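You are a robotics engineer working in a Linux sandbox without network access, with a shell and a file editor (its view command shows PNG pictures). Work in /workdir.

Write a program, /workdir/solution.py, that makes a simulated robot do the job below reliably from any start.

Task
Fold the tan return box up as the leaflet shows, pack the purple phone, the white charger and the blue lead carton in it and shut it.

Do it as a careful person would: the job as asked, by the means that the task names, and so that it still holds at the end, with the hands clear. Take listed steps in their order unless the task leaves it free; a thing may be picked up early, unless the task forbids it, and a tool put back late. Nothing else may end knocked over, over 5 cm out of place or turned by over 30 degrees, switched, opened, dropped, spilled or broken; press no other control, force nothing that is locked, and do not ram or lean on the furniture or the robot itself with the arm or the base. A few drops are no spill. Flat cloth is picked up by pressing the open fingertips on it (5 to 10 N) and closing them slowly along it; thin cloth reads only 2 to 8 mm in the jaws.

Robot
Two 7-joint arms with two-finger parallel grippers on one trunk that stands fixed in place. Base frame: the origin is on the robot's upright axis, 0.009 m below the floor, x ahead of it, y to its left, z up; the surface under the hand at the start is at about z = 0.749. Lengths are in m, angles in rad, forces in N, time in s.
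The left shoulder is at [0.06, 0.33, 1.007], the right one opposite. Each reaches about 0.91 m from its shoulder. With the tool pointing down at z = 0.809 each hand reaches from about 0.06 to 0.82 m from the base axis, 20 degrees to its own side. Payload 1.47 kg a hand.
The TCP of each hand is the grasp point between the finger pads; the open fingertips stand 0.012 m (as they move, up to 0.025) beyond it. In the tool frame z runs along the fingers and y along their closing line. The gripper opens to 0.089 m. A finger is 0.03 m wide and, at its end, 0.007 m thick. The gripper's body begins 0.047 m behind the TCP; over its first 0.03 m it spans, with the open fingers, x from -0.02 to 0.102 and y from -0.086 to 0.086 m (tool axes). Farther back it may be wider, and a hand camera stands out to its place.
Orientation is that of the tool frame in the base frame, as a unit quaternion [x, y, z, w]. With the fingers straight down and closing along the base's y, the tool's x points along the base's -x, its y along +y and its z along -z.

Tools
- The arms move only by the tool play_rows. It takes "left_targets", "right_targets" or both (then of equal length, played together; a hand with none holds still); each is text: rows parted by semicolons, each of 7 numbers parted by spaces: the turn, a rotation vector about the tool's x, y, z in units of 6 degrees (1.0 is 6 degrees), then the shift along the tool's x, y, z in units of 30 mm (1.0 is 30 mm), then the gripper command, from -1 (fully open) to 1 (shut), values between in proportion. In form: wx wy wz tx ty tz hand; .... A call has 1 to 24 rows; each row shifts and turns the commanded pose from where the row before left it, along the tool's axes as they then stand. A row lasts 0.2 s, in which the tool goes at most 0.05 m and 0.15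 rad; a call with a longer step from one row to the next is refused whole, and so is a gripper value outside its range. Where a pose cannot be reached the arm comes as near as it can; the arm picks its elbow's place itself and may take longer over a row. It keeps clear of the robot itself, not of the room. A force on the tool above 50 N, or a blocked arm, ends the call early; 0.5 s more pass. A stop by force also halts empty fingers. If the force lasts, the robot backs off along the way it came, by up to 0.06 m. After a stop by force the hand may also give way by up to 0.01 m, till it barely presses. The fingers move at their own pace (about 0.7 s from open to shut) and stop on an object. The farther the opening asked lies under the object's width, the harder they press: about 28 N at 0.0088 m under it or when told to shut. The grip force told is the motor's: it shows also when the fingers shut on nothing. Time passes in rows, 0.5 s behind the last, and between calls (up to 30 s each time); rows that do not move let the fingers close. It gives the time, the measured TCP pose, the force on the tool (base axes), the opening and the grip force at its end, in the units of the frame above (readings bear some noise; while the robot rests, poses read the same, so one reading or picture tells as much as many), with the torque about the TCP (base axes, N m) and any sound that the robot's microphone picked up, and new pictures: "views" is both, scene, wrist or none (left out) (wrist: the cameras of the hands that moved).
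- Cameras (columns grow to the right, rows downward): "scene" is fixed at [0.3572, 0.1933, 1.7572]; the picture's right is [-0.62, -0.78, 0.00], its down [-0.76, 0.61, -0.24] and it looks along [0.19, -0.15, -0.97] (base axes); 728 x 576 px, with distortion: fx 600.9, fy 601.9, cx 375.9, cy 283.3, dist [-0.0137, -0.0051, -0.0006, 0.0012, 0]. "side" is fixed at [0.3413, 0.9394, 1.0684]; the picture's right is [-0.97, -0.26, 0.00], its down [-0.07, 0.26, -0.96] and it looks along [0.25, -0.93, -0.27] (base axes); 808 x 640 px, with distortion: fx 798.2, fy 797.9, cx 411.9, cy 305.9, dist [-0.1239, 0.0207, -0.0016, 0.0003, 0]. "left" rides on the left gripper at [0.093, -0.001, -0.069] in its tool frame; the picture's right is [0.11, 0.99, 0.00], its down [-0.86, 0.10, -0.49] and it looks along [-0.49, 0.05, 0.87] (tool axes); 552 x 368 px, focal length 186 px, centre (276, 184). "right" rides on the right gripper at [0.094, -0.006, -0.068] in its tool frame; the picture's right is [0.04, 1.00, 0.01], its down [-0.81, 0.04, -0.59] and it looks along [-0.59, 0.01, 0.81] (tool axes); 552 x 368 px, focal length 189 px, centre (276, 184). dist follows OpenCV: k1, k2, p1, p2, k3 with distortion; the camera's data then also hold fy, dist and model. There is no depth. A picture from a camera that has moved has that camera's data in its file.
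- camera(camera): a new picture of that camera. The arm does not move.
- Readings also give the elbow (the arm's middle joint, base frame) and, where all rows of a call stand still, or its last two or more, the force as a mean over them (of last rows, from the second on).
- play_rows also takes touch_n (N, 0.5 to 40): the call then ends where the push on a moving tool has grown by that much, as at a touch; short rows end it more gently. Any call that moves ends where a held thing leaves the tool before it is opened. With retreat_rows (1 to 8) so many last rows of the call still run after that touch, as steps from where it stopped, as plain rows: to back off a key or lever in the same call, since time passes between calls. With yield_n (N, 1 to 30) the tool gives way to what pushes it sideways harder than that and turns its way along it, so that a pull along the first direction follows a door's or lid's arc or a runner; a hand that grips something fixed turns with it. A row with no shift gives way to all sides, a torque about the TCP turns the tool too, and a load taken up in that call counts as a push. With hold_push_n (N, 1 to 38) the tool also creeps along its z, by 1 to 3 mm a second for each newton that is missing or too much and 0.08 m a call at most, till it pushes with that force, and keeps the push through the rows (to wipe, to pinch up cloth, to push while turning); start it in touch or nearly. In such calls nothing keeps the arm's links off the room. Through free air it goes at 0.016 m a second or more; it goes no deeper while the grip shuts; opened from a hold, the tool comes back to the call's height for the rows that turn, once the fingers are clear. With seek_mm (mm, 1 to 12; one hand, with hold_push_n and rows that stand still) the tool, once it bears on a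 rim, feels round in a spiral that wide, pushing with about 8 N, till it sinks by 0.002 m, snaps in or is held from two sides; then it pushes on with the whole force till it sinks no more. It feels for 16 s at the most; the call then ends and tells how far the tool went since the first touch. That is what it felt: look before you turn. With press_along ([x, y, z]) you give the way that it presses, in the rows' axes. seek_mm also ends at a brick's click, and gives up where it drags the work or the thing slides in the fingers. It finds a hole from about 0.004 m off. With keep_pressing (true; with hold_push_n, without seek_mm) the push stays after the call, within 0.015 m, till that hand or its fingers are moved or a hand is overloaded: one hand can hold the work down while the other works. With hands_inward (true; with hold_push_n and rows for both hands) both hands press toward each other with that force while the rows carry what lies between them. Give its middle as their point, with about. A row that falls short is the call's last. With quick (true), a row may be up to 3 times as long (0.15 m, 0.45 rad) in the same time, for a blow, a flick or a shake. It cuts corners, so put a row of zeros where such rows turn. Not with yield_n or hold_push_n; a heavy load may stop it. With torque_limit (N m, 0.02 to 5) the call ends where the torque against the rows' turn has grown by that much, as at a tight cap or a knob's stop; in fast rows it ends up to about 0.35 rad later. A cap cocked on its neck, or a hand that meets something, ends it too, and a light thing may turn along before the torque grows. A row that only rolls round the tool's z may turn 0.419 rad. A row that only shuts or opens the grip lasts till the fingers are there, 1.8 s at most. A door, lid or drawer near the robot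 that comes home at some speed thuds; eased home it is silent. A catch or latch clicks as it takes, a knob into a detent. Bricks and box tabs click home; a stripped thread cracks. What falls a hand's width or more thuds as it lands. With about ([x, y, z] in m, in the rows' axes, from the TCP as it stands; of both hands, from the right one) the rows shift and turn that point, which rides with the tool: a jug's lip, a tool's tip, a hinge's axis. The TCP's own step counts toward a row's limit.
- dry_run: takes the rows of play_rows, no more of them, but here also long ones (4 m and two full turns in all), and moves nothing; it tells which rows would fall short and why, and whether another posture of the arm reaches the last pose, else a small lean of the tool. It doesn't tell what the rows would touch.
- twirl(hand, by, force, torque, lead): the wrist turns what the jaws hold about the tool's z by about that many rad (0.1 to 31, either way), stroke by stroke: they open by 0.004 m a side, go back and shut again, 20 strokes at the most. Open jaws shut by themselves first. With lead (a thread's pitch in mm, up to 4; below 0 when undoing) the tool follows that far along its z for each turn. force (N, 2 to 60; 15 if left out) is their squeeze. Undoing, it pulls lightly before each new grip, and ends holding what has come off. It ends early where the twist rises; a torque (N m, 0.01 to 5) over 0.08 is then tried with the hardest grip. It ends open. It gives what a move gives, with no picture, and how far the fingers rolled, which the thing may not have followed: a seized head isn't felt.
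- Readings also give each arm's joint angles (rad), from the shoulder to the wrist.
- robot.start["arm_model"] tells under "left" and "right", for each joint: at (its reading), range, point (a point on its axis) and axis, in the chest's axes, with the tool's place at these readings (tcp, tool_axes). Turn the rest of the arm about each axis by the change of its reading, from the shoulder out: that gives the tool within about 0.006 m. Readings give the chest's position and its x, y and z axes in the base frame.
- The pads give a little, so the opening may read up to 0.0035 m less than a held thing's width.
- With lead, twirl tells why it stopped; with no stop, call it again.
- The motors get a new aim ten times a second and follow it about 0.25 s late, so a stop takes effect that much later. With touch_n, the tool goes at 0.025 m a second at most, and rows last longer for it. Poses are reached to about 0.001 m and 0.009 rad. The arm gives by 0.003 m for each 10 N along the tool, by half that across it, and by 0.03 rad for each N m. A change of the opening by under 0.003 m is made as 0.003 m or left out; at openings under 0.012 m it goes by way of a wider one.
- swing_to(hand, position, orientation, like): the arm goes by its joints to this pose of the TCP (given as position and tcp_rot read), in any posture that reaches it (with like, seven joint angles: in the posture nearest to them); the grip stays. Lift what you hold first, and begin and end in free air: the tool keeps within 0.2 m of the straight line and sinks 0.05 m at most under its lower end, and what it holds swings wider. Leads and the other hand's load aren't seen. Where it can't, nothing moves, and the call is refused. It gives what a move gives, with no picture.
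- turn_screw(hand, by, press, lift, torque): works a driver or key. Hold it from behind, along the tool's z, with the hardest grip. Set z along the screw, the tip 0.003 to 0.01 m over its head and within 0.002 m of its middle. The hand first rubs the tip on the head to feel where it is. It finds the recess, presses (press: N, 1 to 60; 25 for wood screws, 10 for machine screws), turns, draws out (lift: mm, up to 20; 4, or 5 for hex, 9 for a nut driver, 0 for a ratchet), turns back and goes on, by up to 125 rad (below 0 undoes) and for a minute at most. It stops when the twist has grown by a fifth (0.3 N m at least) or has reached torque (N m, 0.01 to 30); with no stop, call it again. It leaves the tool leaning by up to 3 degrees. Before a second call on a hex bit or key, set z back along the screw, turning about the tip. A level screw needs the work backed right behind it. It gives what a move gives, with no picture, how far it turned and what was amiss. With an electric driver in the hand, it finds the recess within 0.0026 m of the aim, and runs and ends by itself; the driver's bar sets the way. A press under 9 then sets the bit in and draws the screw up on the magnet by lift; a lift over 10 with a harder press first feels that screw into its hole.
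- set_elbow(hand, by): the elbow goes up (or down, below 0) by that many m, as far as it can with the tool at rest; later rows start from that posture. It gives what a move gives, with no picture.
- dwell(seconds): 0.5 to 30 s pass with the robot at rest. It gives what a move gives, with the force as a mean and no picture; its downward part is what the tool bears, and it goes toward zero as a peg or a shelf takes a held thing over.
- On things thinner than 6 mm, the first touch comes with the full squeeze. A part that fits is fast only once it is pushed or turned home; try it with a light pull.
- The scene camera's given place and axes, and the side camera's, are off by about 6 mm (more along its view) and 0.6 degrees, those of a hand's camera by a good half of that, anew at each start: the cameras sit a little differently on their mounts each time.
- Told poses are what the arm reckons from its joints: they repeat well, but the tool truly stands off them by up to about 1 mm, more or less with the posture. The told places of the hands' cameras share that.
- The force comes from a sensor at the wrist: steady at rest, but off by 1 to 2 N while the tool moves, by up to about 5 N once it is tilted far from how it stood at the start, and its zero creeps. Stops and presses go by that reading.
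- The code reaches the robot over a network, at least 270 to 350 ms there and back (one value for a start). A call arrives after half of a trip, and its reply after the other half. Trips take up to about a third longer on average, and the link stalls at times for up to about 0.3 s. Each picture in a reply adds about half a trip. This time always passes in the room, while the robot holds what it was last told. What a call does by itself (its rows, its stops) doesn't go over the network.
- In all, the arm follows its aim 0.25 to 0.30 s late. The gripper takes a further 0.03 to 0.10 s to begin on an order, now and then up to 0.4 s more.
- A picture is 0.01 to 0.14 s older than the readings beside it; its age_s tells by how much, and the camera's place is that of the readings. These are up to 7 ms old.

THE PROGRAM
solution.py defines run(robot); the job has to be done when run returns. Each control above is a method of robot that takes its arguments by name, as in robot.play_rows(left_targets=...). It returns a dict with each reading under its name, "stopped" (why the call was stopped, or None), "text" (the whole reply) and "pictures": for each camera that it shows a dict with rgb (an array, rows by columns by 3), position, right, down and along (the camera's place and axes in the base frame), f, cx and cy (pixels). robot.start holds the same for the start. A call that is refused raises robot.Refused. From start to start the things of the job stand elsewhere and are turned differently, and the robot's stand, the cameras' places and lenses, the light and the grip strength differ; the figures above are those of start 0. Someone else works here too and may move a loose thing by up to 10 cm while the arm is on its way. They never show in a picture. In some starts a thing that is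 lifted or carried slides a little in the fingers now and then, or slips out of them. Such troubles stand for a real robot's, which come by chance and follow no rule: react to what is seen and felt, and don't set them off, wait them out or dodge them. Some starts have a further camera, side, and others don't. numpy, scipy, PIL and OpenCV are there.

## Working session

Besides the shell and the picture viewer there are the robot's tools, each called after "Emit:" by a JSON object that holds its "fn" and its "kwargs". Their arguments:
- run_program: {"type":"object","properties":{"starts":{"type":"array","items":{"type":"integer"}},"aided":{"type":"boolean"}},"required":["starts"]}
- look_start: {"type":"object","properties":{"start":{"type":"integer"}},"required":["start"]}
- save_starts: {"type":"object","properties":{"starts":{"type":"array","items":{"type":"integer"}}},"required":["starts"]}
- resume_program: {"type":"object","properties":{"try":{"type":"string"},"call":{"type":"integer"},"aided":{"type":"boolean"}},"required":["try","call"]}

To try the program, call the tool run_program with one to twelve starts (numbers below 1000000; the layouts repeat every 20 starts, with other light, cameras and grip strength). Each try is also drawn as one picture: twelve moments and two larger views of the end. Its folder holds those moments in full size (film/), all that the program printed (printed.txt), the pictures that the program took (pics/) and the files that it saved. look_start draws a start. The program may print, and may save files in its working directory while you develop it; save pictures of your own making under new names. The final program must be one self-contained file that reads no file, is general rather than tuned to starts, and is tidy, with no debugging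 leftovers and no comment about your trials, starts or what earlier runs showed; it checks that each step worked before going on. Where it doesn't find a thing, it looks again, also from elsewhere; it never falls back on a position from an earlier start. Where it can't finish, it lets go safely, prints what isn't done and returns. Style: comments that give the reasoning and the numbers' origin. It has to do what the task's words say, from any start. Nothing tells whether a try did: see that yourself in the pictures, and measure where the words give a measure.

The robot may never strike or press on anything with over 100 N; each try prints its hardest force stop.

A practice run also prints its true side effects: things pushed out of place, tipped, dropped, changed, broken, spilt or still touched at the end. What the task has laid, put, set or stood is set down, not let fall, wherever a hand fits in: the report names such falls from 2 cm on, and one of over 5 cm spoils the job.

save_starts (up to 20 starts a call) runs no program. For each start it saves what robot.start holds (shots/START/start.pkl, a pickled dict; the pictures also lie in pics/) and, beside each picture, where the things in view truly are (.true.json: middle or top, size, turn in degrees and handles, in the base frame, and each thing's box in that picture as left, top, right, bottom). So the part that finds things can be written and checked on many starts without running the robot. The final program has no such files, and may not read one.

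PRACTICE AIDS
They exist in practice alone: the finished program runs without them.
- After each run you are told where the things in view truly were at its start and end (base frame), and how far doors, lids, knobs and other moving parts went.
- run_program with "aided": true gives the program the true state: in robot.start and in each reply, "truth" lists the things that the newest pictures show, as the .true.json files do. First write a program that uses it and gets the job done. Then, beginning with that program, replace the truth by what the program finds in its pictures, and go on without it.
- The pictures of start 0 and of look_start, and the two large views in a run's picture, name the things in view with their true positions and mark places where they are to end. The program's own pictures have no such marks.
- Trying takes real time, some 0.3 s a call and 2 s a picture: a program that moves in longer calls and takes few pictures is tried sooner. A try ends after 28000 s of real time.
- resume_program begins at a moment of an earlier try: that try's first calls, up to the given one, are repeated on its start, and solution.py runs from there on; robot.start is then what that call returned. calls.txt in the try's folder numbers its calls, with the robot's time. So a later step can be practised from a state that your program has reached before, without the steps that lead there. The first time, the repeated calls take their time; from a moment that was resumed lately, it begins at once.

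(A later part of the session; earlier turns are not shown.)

View /workdir/dev/a.png

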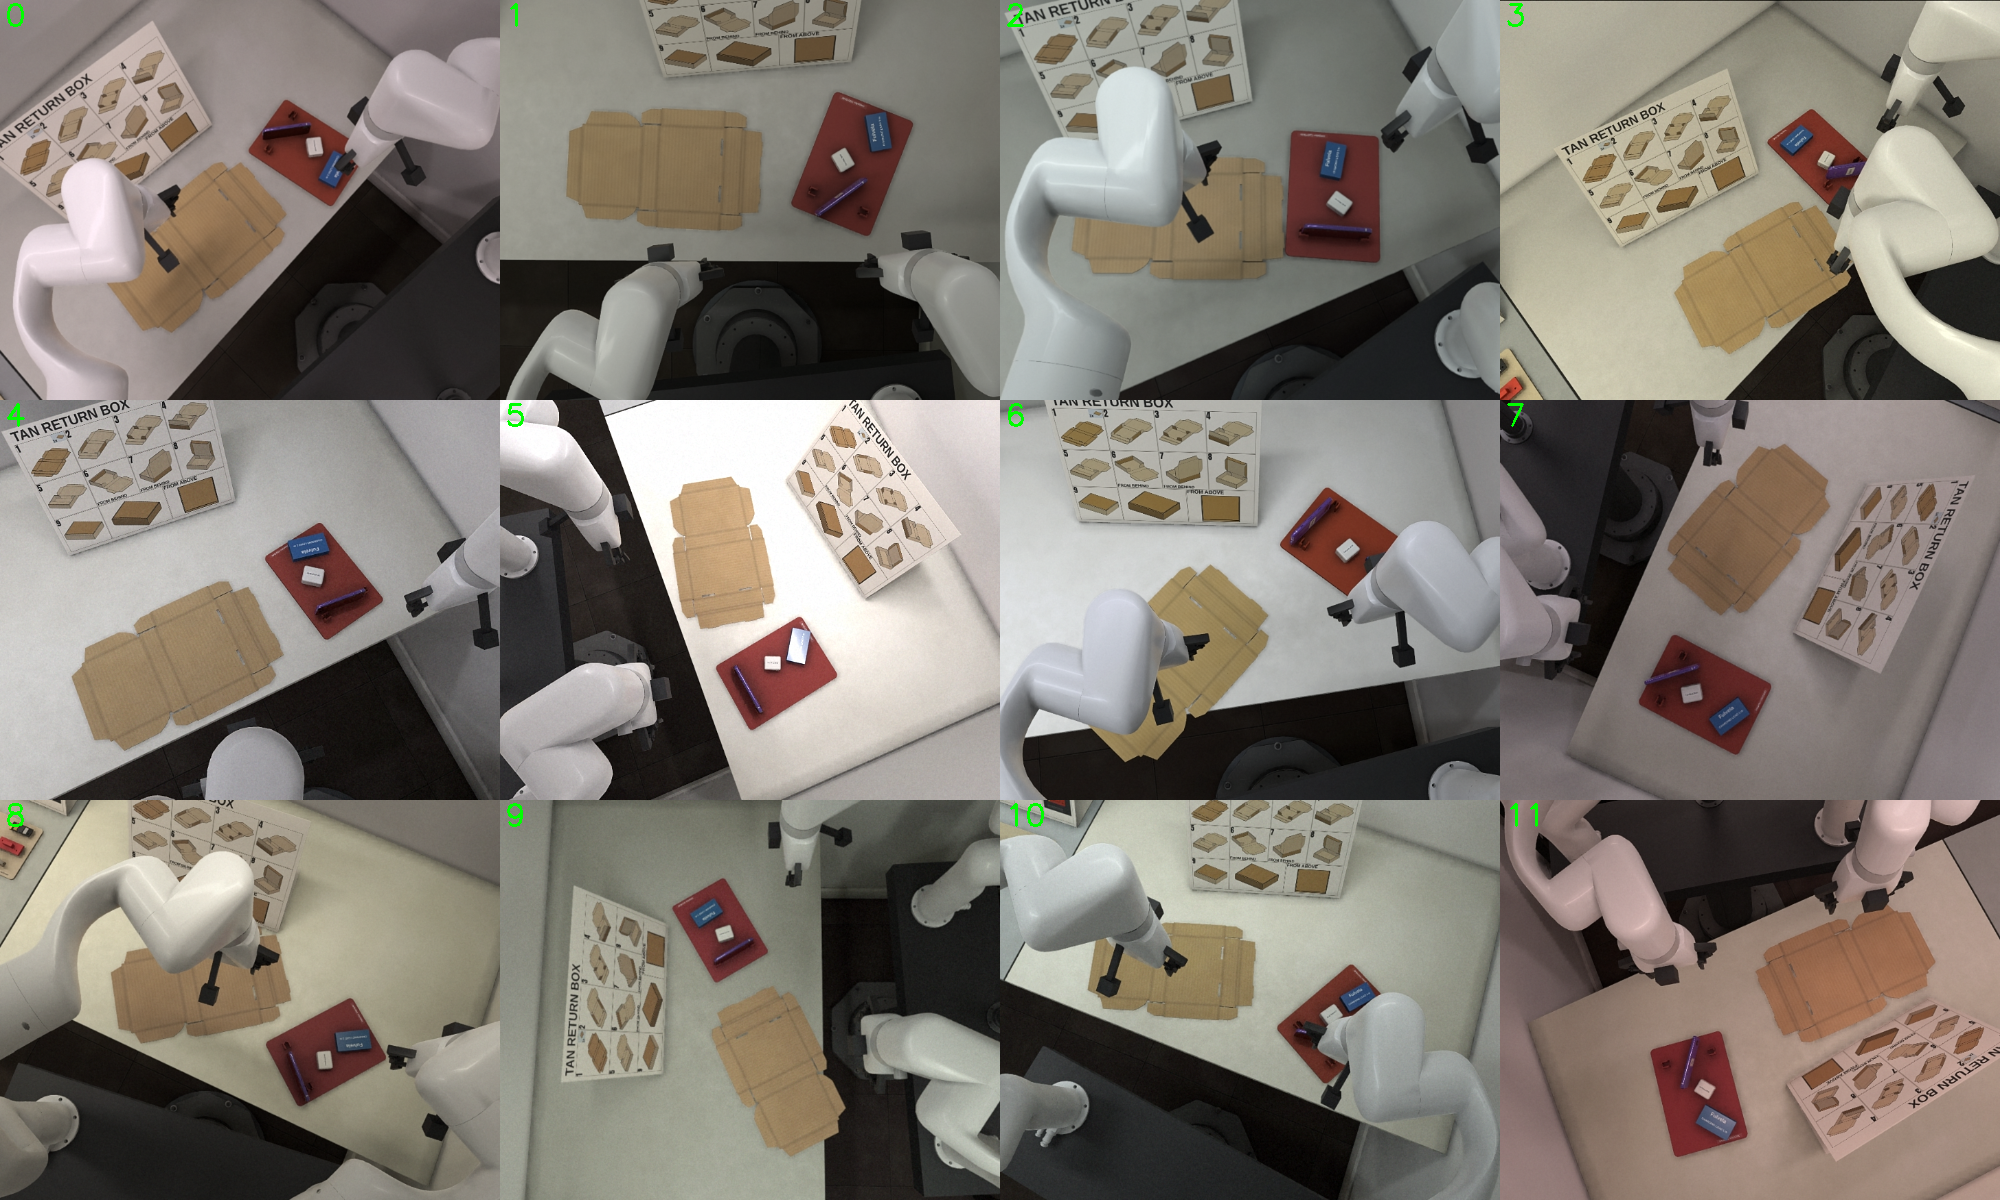

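View /workdir/dev/b.png

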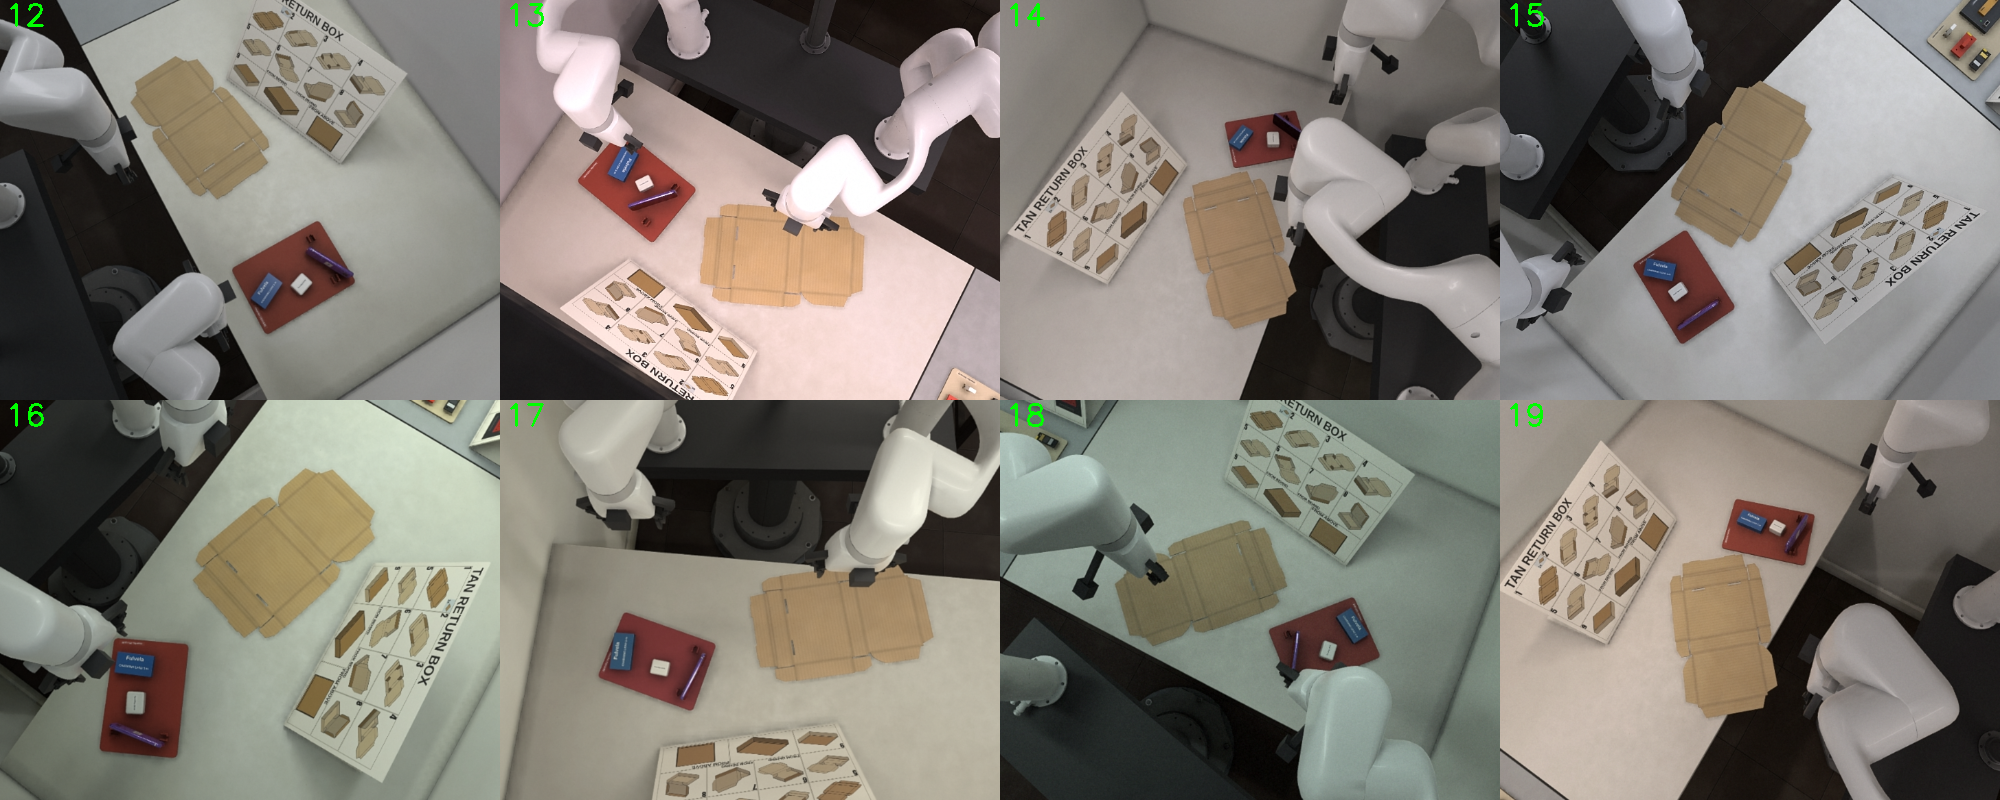

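```bash
cd /workdir; cat > dev/z.py <<'E'
import pickle,cv2,numpy as np,json
d=pickle.load(open('shots/6/start.pkl','rb'))
im=d['pictures']['scene']['rgb'][...,::-1]
cv2.imwrite('dev/a.png',cv2.resize(im[0:200,60:400],None,fx=5,fy=5,interpolation=cv2.INTER_CUBIC))
d=pickle.load(open('shots/1/start.pkl','rb'))
im=d['pictures']['scene']['rgb'][...,::-1]
cv2.imwrite('dev/b.png',cv2.resize(im[140:350,80:400],None,fx=5,fy=5,interpolation=cv2.INTER_CUBIC))
E
python3 dev/z.py; cat shots/1/pics/000_scene.true.json
```

```text
{"time_s": 0.0, "things": [{"name": "tan return box", "centre": [0.641, 0.061, 0.735], "size": [0.188, 0.148, 0.003], "yaw": -9.0, "tilt": 0, "foot_top_z": [0.734, 0.737], "box": [227, 180, 328, 308]}, {"name": "purple phone", "centre": [0.543, -0.257, 0.77], "size": [0.06, 0.129, 0.009], "yaw": 43.0, "tilt": 90, "foot_top_z": [0.74, 0.801], "box": [458, 255, 536, 312]}, {"name": "tan return box inside", "top": [0.641, 0.063, 0.737], "size": [0.161, 0.111], "yaw": -9.0}, {"name": "white charger", "centre": [0.62, -0.275, 0.75], "size": [0.043, 0.036, 0.021], "yaw": 24.0, "tilt": 0, "foot_top_z": [0.74, 0.761], "box": [482, 213, 516, 248]}, {"name": "blue lead carton", "centre": [0.672, -0.358, 0.749], "size": [0.079, 0.044, 0.018], "yaw": 3.0, "tilt": 0, "foot_top_z": [0.74, 0.758], "box": [530, 161, 570, 219]}, {"name": "tan return box left side", "centre": [0.529, 0.08, 0.735], "moves": "turns", "axis": [0.16, 0.99, 0.0], "pivot": [0.548, 0.077, 0.735], "now": 0.0, "shut_open": [90.0, 0.0], "box": [227, 302, 321, 332]}, {"name": "tan return box left front ear", "centre": [0.514, -0.013, 0.735], "handles": [[0.519, -0.032, 0.735]], "moves": "turns", "axis": [-0.99, 0.16, 0.0], "pivot": [0.517, 0.01, 0.735], "now": 0.0, "shut_open": [90.0, 0.0], "box": [320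, 309, 352, 332]}, {"name": "tan return box left back ear", "centre": [0.544, 0.171, 0.735], "handles": [[0.555, 0.185, 0.735]], "moves": "turns", "axis": [0.99, -0.16, 0.0], "pivot": [0.54, 0.15, 0.735], "now": 0.0, "shut_open": [90.0, 0.0], "box": [199, 303, 229, 326]}, {"name": "red job board", "centre": [0.61, -0.296, 0.747], "size": [0.188, 0.271, 0.027], "yaw": 62.0, "tilt": 0, "foot_top_z": [0.734, 0.761], "box": [424, 133, 601, 340]}, {"name": "tan return box front wall", "centre": [0.625, -0.031, 0.735], "moves": "turns", "axis": [-0.99, 0.16, 0.0], "pivot": [0.629, -0.012, 0.735], "now": -0.0, "shut_open": [90.0, 0.0], "box": [323, 184, 354, 309]}, {"name": "tan return box wall top", "centre": [0.622, -0.053, 0.735], "moves": "turns", "axis": [-0.99, 0.16, 0.0], "pivot": [0.622, -0.049, 0.735], "now": -0.0, "shut_open": [90.0, 0.0], "box": [347, 188, 357, 307]}, {"name": "tan return box inner wall", "centre": [0.618, -0.074, 0.735], "handles": [[0.616, -0.085, 0.735]], "moves": "turns", "axis": [-0.99, 0.16, 0.0], "pivot": [0.621, -0.056, 0.735], "now": 0.0, "shut_open": [90.0, 0.0], "box": [352, 188, 382, 307]}, {"name": "tan return box back wall", "centre": [0.656, 0.154, 0.735], "moves": "turns", "axis": [0.99, -0.16, 0.0], "pivot": [0.653, 0.135, 0.735], "now": -0.0, "shut_open": [90.0, 0.0], "box": [202, 179, 233, 302]}, {"name": "tan return box left lid wing", "centre": [0.568, 0.26, 0.735], "handles": [[0.562, 0.269, 0.735]], "moves": "turns", "axis": [0.16, 0.99, 0.0], "pivot": [0.582, 0.255, 0.735], "now": 0.0, "shut_open": [90.0, 0.0], "box": [119, 295, 198, 317]}, {"name": "tan return box lid", "centre": [0.67, 0.24, 0.735], "moves": "turns", "axis": [0.99, -0.16, 0.0], "pivot": [0.659, 0.172, 0.735], "now": 0.0, "shut_open": [90.0, 0.0], "box": [114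, 177, 208, 299]}, {"name": "tan return box right side", "centre": [0.752, 0.043, 0.735], "moves": "turns", "axis": [-0.16, -0.99, 0.0], "pivot": [0.733, 0.046, 0.735], "now": 0.0, "shut_open": [90.0, 0.0], "box": [234, 156, 328, 185]}]}
```

View /workdir/dev/a.png

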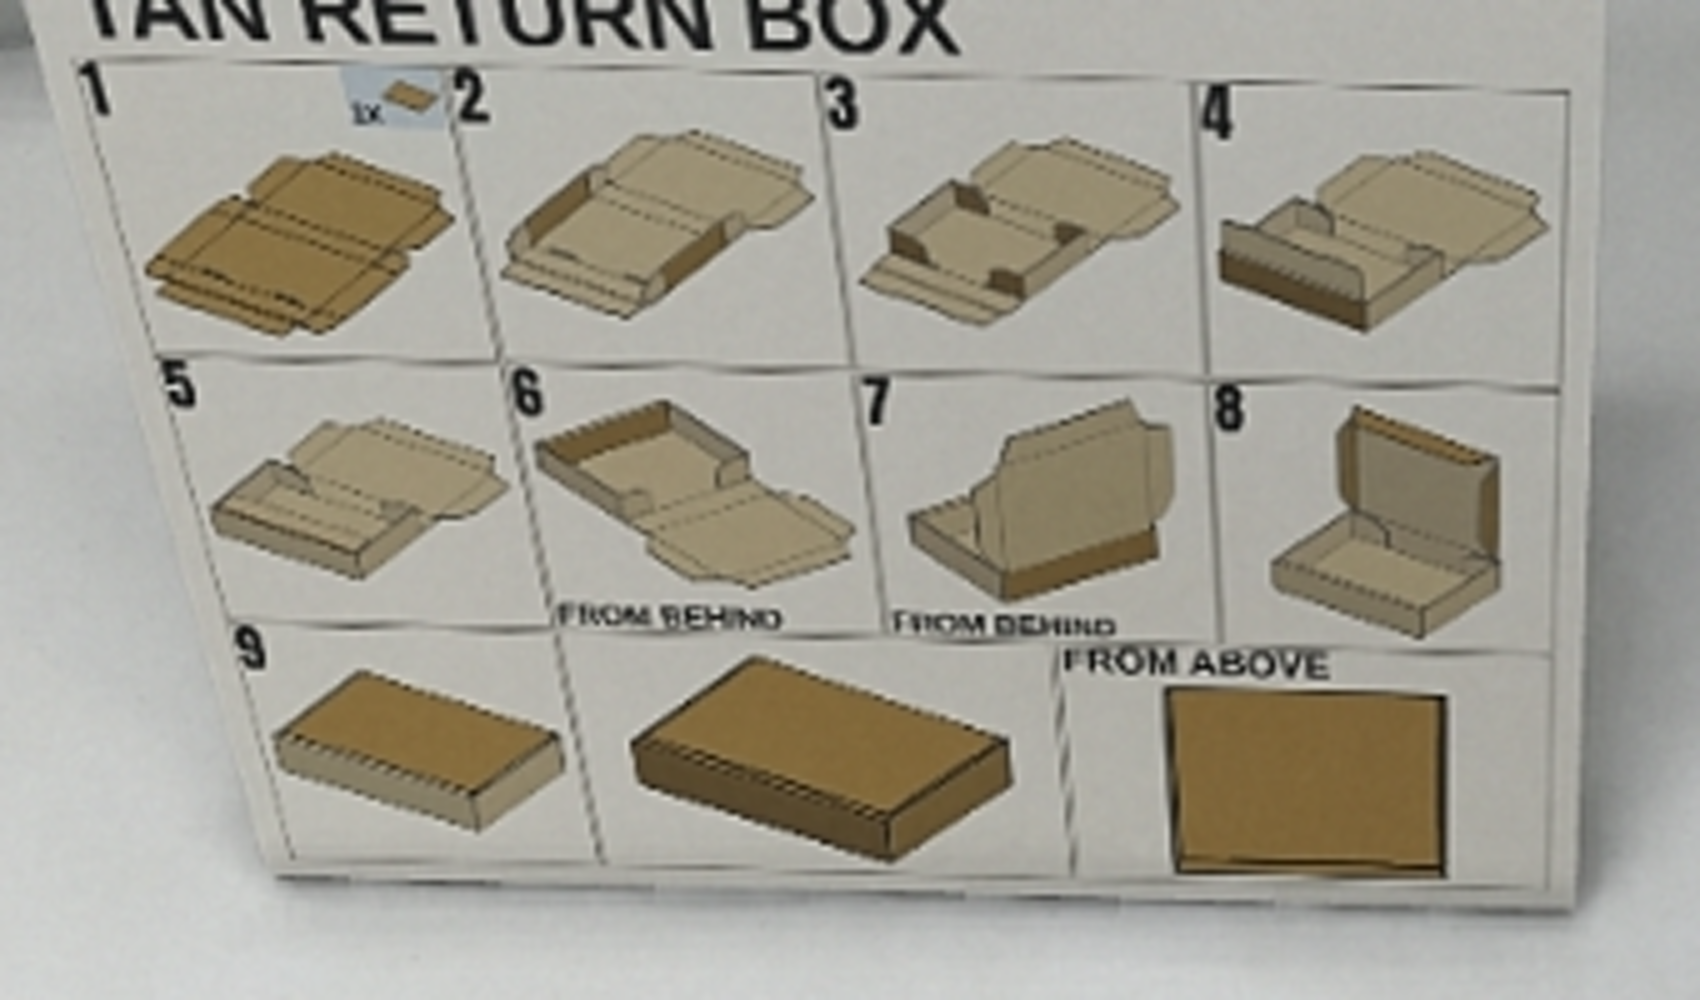

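View /workdir/dev/b.png

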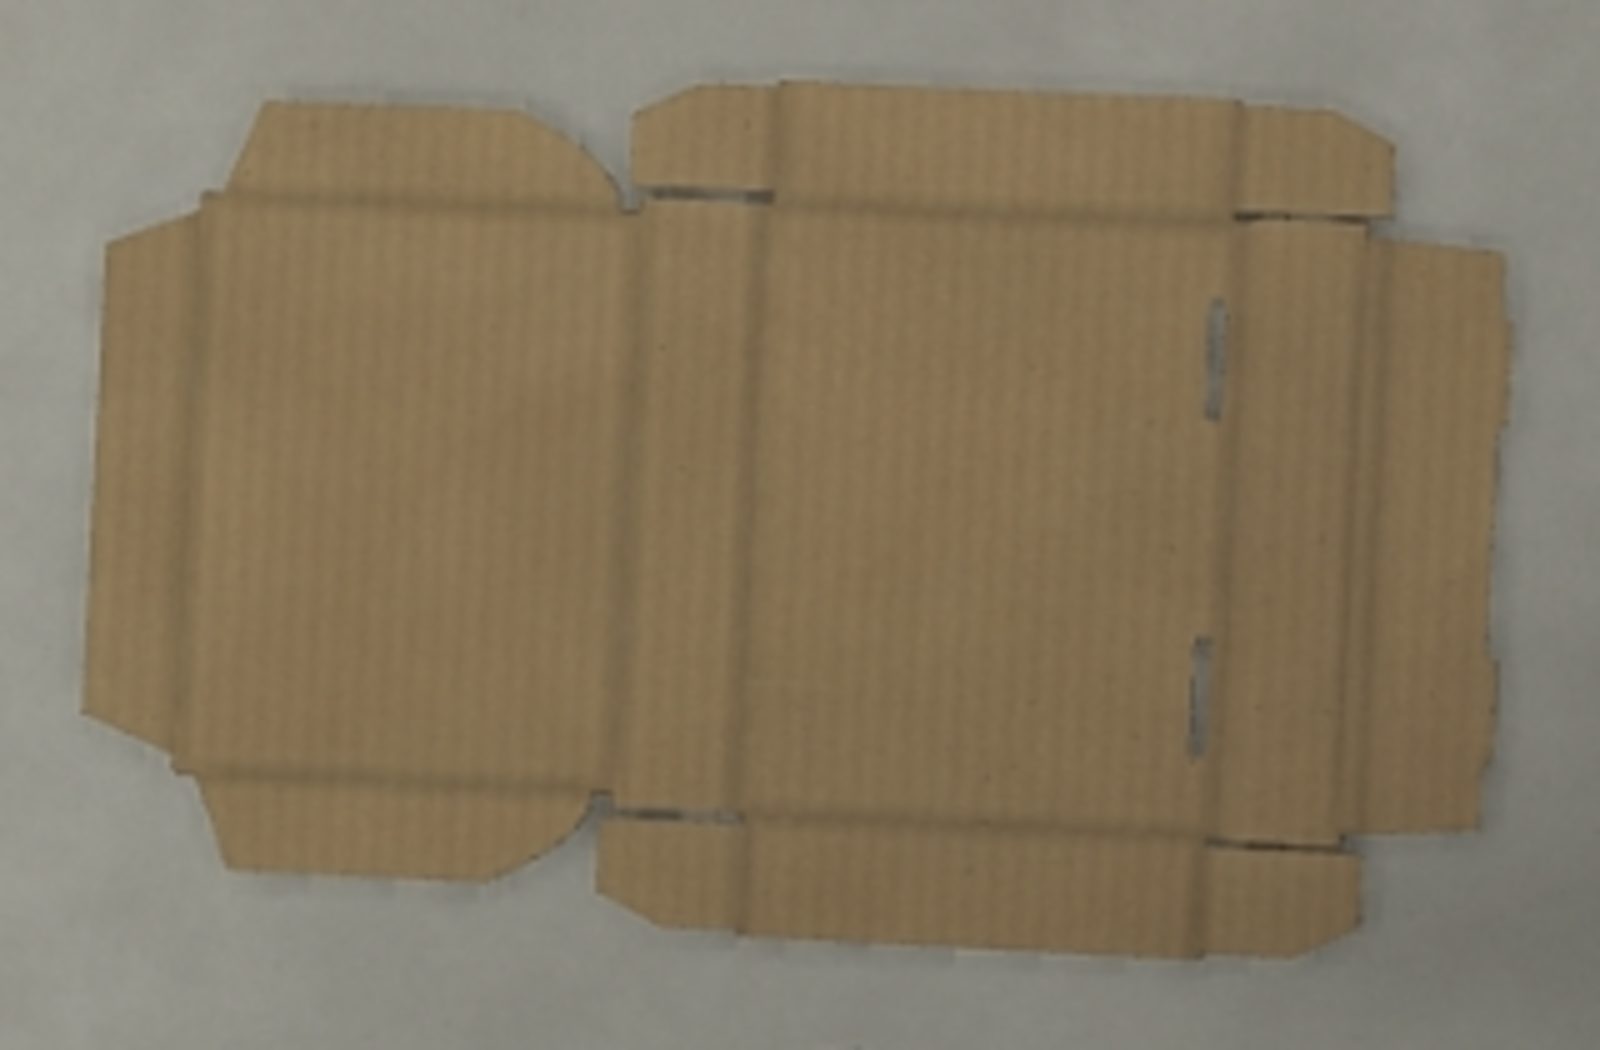

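```bash
cd /workdir; cat > dev/geo.py <<'E'
import pickle,cv2,numpy as np,json,collections
A=collections.defaultdict(list)
for s in range(20):
    T={}
    for c in ['scene','left','right','side']:
        for t in json.load(open(f'shots/{s}/pics/000_{c}.true.json'))['things']: T[t['name']]=t
    b=T['tan return box']; c=np.array(b['centre']); y=np.radians(b['yaw'])
    # refine yaw from centreline parts
    P=[np.array(T[n][k])[:2] for n in T for k in ('centre','pivot') if k in T[n] and n.startswith('tan') and 'left' not in n and 'right' not in n]
    P=np.array(P); u,sv,vt=np.linalg.svd(P-P.mean(0)); v=vt[0]
    if v@[-np.sin(y),np.cos(y)]<0: v=-v
    y=np.arctan2(-v[0],v[1])
    R=np.array([[np.cos(y),-np.sin(y),0],[np.sin(y),np.cos(y),0],[0,0,1]])
    print(s,np.degrees(y).round(2),[n for n in T if not n.startswith('tan')], max(abs(t.get('now',0)) for t in T.values()))
    for n,t in T.items():
        if 'moves' in t:
            A[n,'c'].append(R.T@(t['centre']-c)); A[n,'p'].append(R.T@(t['pivot']-c))
            if 'handles' in t: A[n,'h'].append(R.T@(t['handles'][0]-c))
            A[n,'so'].append(np.array(t['shut_open']+[0])/1000)
for k in sorted(A): print(k,len(A[k]),(np.mean(A[k],0)*1000).round(1),(np.std(A[k],0)*1000).round(1))
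E
python3 dev/geo.py
```

```text
0 1.67 ['purple phone', 'white charger', 'blue lead carton', 'red job board'] 0
1 -9.42 ['purple phone', 'white charger', 'blue lead carton', 'red job board'] 0
2 -33.03 ['purple phone', 'white charger', 'blue lead carton', 'red job board'] 0
3 -24.68 ['purple phone', 'white charger', 'blue lead carton', 'red job board'] 0
4 10.6 ['purple phone', 'white charger', 'blue lead carton', 'red job board'] 0
5 -2.07 ['purple phone', 'white charger', 'blue lead carton', 'red job board'] 0
6 34.26 ['purple phone', 'white charger', 'blue lead carton'] 0
7 -29.24 ['purple phone', 'white charger', 'blue lead carton'] 0
8 28.55 ['purple phone', 'white charger', 'blue lead carton', 'red job board'] 0
9 23.04 ['purple phone', 'white charger', 'blue lead carton', 'red job board'] 0
10 23.36 ['purple phone', 'white charger', 'blue lead carton', 'red job board'] 0
11 12.58 ['purple phone', 'white charger', 'blue lead carton'] 0
12 10.06 ['purple phone', 'white charger', 'blue lead carton', 'red job board'] 0
13 21.99 ['purple phone', 'white charger', 'blue lead carton', 'red job board'] 0
14 26.89 ['purple phone', 'white charger', 'blue lead carton', 'red job board'] 0
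15 -1.24 ['purple phone', 'white charger', 'blue lead carton', 'red job board'] 0
16 -7.1 ['purple phone', 'white charger', 'blue lead carton', 'red job board'] 0
17 8.62 ['purple phone', 'white charger', 'blue lead carton'] 0
18 57.29 ['purple phone', 'white charger', 'blue lead carton', 'red job board'] 0
19 40.17 ['purple phone', 'white charger', 'blue lead carton', 'red job board'] 0
('tan return box back wall', 'c') 20 [-0.1 93.3  0. ] [0.3 0.5 0. ]
('tan return box back wall', 'p') 20 [-0.  74.1  0. ] [0.4 0.4 0. ]
('tan return box back wall', 'so') 20 [90.  0.  0.] [0. 0. 0.]
('tan return box front wall', 'c') 18 [ -0.1 -93.3   0. ] [0.4 0.4 0. ]
('tan return box front wall', 'p') 18 [  0.1 -74.1   0. ] [0.3 0.4 0. ]
('tan return box front wall', 'so') 18 [90.  0.  0.] [0. 0. 0.]
('tan return box inner wall', 'c') 12 [  -0.  -137.6    0. ] [0.4 0.4 0. ]
('tan return box inner wall', 'h') 12 [  -0.3 -148.2    0. ] [0.3 0.3 0. ]
('tan return box inner wall', 'p') 12 [  -0.2 -118.9    0. ] [0.4 0.2 0. ]
('tan return box inner wall', 'so') 12 [90.  0.  0.] [0. 0. 0.]
('tan return box left back ear', 'c') 20 [-112.8   92.6    0. ] [0.5 0.4 0. ]
('tan return box left back ear', 'h') 20 [-104.9  108.2    0. ] [0.3 0.4 0. ]
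('tan return box left back ear', 'p') 20 [-113.7   70.6    0. ] [0.4 0.5 0. ]
('tan return box left back ear', 'so') 20 [90.  0.  0.] [0. 0. 0.]
('tan return box left front ear', 'c') 19 [-112.9  -94.3    0. ] [0.3 0.4 0. ]
('tan return box left front ear', 'h') 19 [-105.  -111.6    0. ] [0.3 0.4 0. ]
('tan return box left front ear', 'p') 19 [-113.8  -70.8    0. ] [0.3 0.4 0. ]
('tan return box left front ear', 'so') 19 [90.  0.  0.] [0. 0. 0.]
('tan return box left lid wing', 'c') 20 [-103.7  183.8    0. ] [0.5 0.4 0. ]
('tan return box left lid wing', 'h') 20 [-111.5  191.8    0. ] [0.3 0.4 0. ]
('tan return box left lid wing', 'p') 20 [-89.5 181.2   0. ] [0.5 0.5 0. ]
('tan return box left lid wing', 'so') 20 [90.  0.  0.] [0. 0. 0.]
('tan return box left side', 'c') 20 [-1.132e+02 -1.000e-01  0.000e+00] [0.3 0.3 0. ]
('tan return box left side', 'p') 20 [-94.   -0.1   0. ] [0.4 0.5 0. ]
('tan return box left side', 'so') 20 [90.  0.  0.] [0. 0. 0.]
('tan return box lid', 'c') 16 [  0.  181.3   0. ] [0.4 0.4 0. ]
('tan return box lid', 'p') 16 [1.000e-01 1.121e+02 0.000e+00] [0.4 0.4 0. ]
('tan return box lid', 'so') 16 [90.  0.  0.] [0. 0. 0.]
('tan return box lid flap', 'c') 7 [-1.000e-01  2.646e+02  0.000e+00] [0.4 0.3 0. ]
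('tan return box lid flap', 'h') 7 [ -0.  271.9   0. ] [0.3 0.4 0. ]
('tan return box lid flap', 'p') 7 [2.000e-01 2.499e+02 0.000e+00] [0.2 0.2 0. ]
('tan return box lid flap', 'so') 7 [90.  0.  0.] [0. 0. 0.]
('tan return box right back ear', 'c') 10 [112.9  92.4   0. ] [0.1 0.4 0. ]
('tan return box right back ear', 'h') 10 [109.1 108.    0. ] [0.4 0.2 0. ]
('tan return box right back ear', 'p') 10 [113.9  70.7   0. ] [0.3 0.5 0. ]
('tan return box right back ear', 'so') 10 [90.  0.  0.] [0. 0. 0.]
('tan return box right front ear', 'c') 3 [113.  -94.7   0. ] [0.4 0.1 0. ]
('tan return box right front ear', 'h') 3 [ 108.7 -112.     0. ] [0.1 0.3 0. ]
('tan return box right front ear', 'p') 3 [113.8 -70.8   0. ] [0.2 0.2 0. ]
('tan return box right front ear', 'so') 3 [90.  0.  0.] [0. 0. 0.]
('tan return box right lid wing', 'c') 6 [103.5 183.6   0. ] [0.4 0.3 0. ]
('tan return box right lid wing', 'h') 6 [111.5 191.5   0. ] [0.3 0.4 0. ]
('tan return box right lid wing', 'p') 6 [ 89.4 181.    0. ] [0.4 0.4 0. ]
('tan return box right lid wing', 'so') 6 [90.  0.  0.] [0. 0. 0.]
('tan return box right side', 'c') 14 [113.1  -0.    0. ] [0.3 0.4 0. ]
('tan return box right side', 'p') 14 [94. -0.  0.] [0.4 0.4 0. ]
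('tan return box right side', 'so') 14 [90.  0.  0.] [0. 0. 0.]
('tan return box wall top', 'c') 15 [   0.  -115.6    0. ] [0.4 0.4 0. ]
('tan return box wall top', 'p') 15 [ 1.000e-01 -1.122e+02  0.000e+00] [0.4 0.3 0. ]
('tan return box wall top', 'so') 15 [90.  0.  0.] [0. 0. 0.]
```

```bash
cd /workdir; cat > dev/z.py <<'E'
import pickle,cv2,numpy as np,json
ims=[]
for s in [1,2,3,6,7,13]:
    d=pickle.load(open(f'shots/{s}/start.pkl','rb'))
    ims.append(cv2.resize(d['pictures']['side']['rgb'][...,::-1],(660,523)))
cv2.imwrite('dev/a.png',np.vstack([np.hstack(ims[:3]),np.hstack(ims[3:])]))
E
python3 dev/z.py; pip list 2>/dev/null
```

```text
(no output)
```

View /workdir/dev/a.png

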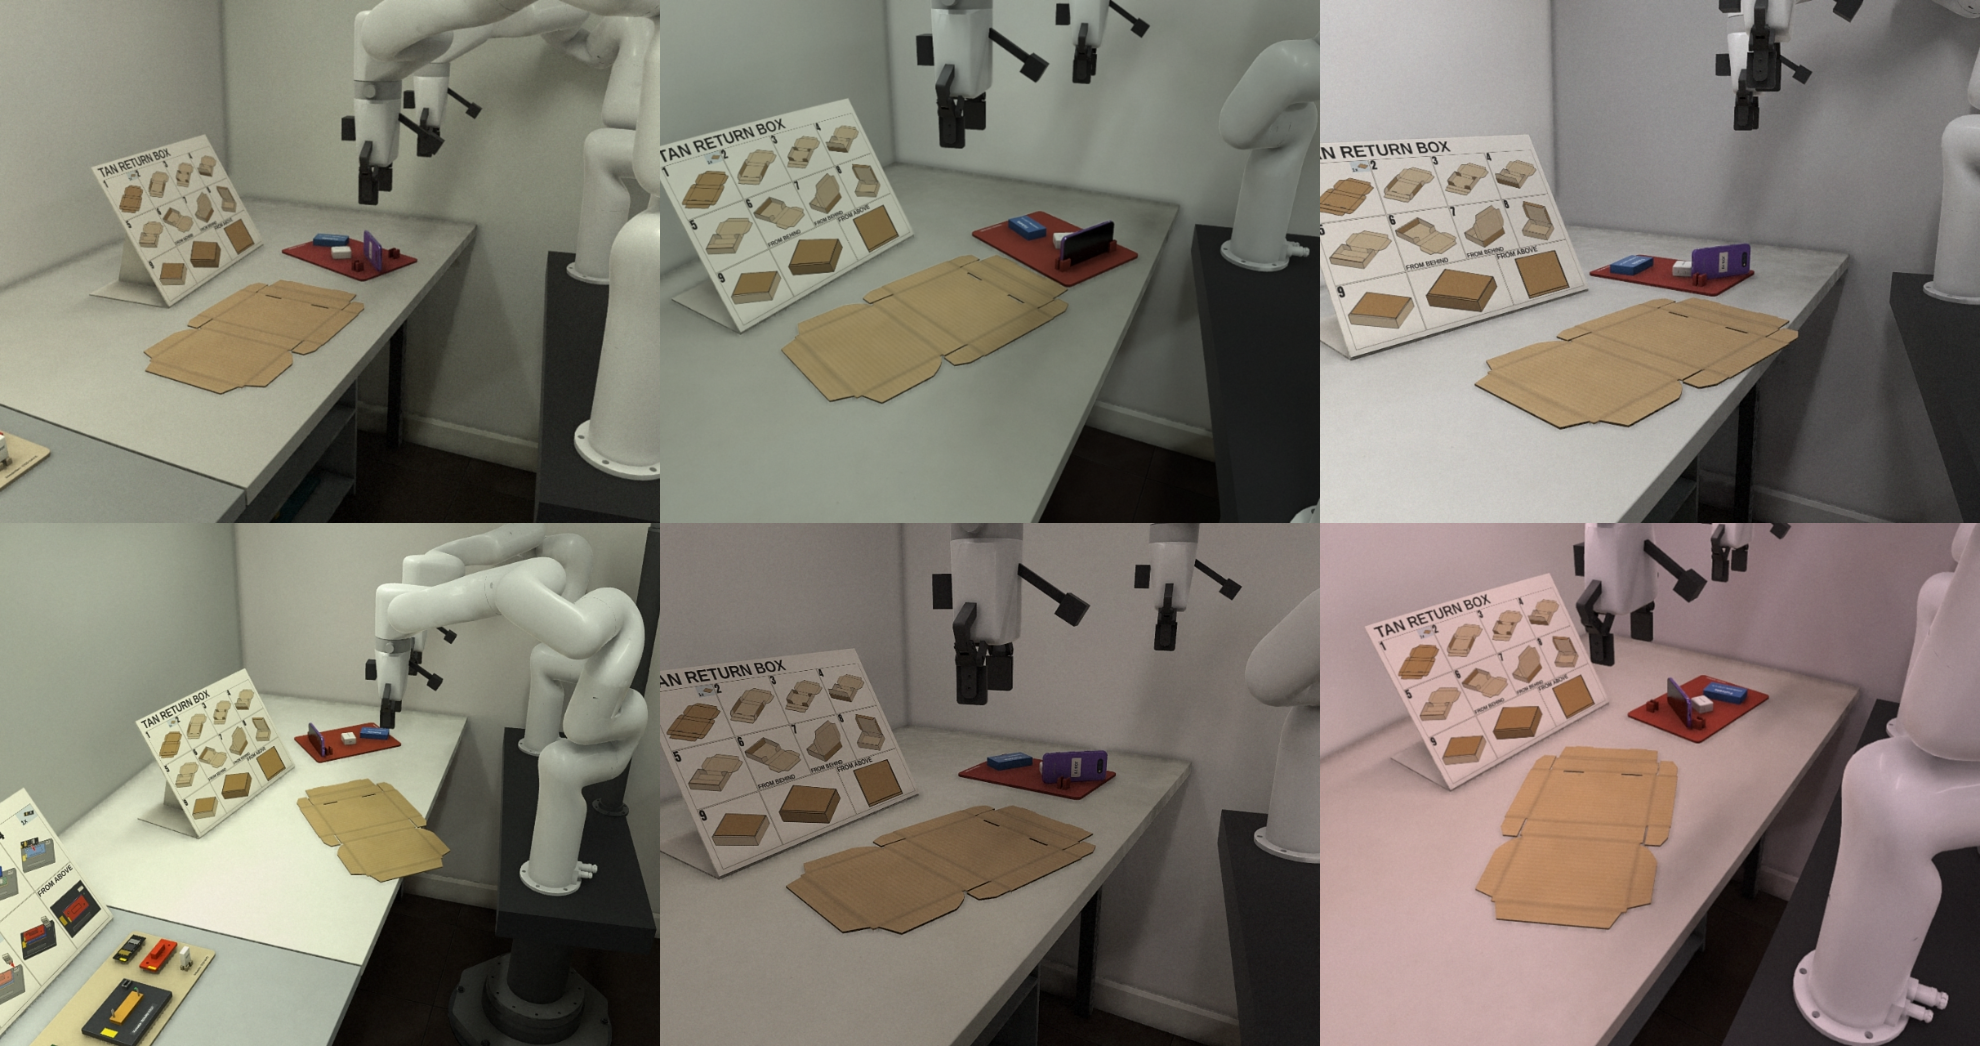

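```bash
cd /workdir; cat > dev/common.py <<'E'
import pickle,cv2,numpy as np,json
def load(s):
    d=pickle.load(open(f'/workdir/shots/{s}/start.pkl','rb'))
    T={}
    for c in d['pictures']:
        for t in json.load(open(f'/workdir/shots/{s}/pics/000_{c}.true.json'))['things']: T[t['name']]=t
    return d,T
def boxpose(T):
    b=T['tan return box']; c=np.array(b['centre']); y=np.radians(b['yaw'])
    P=[np.array(T[n][k])[:2] for n in T for k in ('centre','pivot') if k in T[n] and n.startswith('tan') and 'left' not in n and 'right' not in n]
    P=np.array(P); u,sv,vt=np.linalg.svd(P-P.mean(0)); v=vt[0]
    if v@[-np.sin(y),np.cos(y)]<0: v=-v
    y=np.arctan2(-v[0],v[1])
    return c,y
def Rz(y): return np.array([[np.cos(y),-np.sin(y),0],[np.sin(y),np.cos(y),0],[0,0,1]])
def project(p,P):
    d=np.asarray(P)-p['position']
    z=d@p['along']; x=d@p['right']/z; y=d@p['down']/z
    if 'dist' in p:
        k1,k2,p1,p2,k3=p['dist']; r=x*x+y*y; g=1+k1*r+k2*r*r+k3*r**3
        x,y=x*g+2*p1*x*y+p2*(r+2*x*x),y*g+p1*(r+2*y*y)+2*p2*x*y
    return np.stack([p['cx']+p['f']*x,p['cy']+p.get('fy',p['f'])*y],-1)
E
cat > dev/rect.py <<'E'
from common import *
res=0.00025
V,U=np.meshgrid(np.arange(0.3,-0.18,-res),np.arange(0.15,-0.15,-res))
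ref=None;acc=[]
for s in [1,4,5,7,12,16,17,19,11,9,15]:
    d,T=load(s); c,y=boxpose(T)
    P=np.stack([U,V,0*U+0.0015],-1)@Rz(y).T+c
    p=d['pictures']['scene']; uv=project(p,P).astype(np.float32)
    im=cv2.remap(p['rgb'],uv[...,0],uv[...,1],cv2.INTER_CUBIC).astype(np.float32)
    im/=np.median(im[20:50,200:1700].reshape(-1,3),0)/170
    g=np.log(im[...,0]+5)-np.log(im[...,2]+5)
    g=cv2.resize(g,None,fx=.25,fy=.25,interpolation=cv2.INTER_AREA)
    if ref is None: ref=g
    w=np.eye(2,3,dtype=np.float32)
    sh,_=cv2.phaseCorrelate(ref,g); w[:,2]=sh
    try: cc,w=cv2.findTransformECC(ref,g,w,cv2.MOTION_AFFINE,(3,200,1e-6),None,5)
    except Exception as e: print(s,'fail'); continue
    print(s,cc,w.round(3).tolist()); w[:,2]*=4
    if cc>.95: acc.append(cv2.warpAffine(im,w,im.shape[1::-1],flags=cv2.INTER_CUBIC|cv2.WARP_INVERSE_MAP,borderMode=cv2.BORDER_REPLICATE))
im=np.clip((np.median(acc,0)-60)*2,0,255).astype(np.uint8)[...,::-1].copy()
cv2.imwrite('/workdir/dev/blank.png',im)
# leaflets
ims=[]
for s in range(20):
    d,T=load(s); p=d['pictures']['side']
    ims.append(cv2.resize(p['rgb'][100:480,0:460,::-1],(400,330)))
cv2.imwrite('/workdir/dev/b.png',np.vstack([np.hstack(ims[i*5:i*5+5]) for i in range(4)]))
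E
cd dev; python3 rect.py
```

```text
1 0.999999981568806 [[1.0, -0.0, -0.0], [-0.0, 1.0, -0.0]]
4 0.9974271997092078 [[1.0110000371932983, 0.0020000000949949026, 1.534000039100647], [-0.0010000000474974513, 1.0119999647140503, -5.60099983215332]]
5 fail
7 0.9970137568257121 [[1.0049999952316284, 0.010999999940395355, 13.918000221252441], [-0.008999999612569809, 1.00600004196167, -8.682999610900879]]
12 0.997480449375252 [[1.0069999694824219, -0.00800000037997961, 9.770000457763672], [0.008999999612569809, 1.0069999694824219, -18.409000396728516]]
16 0.9988500275087667 [[1.0099999904632568, -0.013000000268220901, 14.607999801635742], [0.013000000268220901, 1.0130000114440918, -9.189000129699707]]
17 0.9089440827422416 [[1.0099999904632568, 0.0, 11.175999641418457], [0.00800000037997961, 1.0010000467300415, -28.618999481201172]]
19 0.7339573309589192 [[1.003000020980835, -0.24400000274181366, 33.972999572753906], [0.010999999940395355, 0.9980000257492065, -4.986000061035156]]
11 0.9910685005577485 [[1.0169999599456787, -0.003000000026077032, 4.5320000648498535], [0.004000000189989805, 1.0169999599456787, -14.501999855041504]]
9 0.9665372431692345 [[1.0199999809265137, 0.003000000026077032, -8.338000297546387], [-0.019999999552965164, 1.031999945640564, 4.22599983215332]]
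15 0.9559408630606312 [[1.0119999647140503, -0.009999999776482582, 9.074000358581543], [-0.008999999612569809, 1.0260000228881836, 7.5289998054504395]]
```

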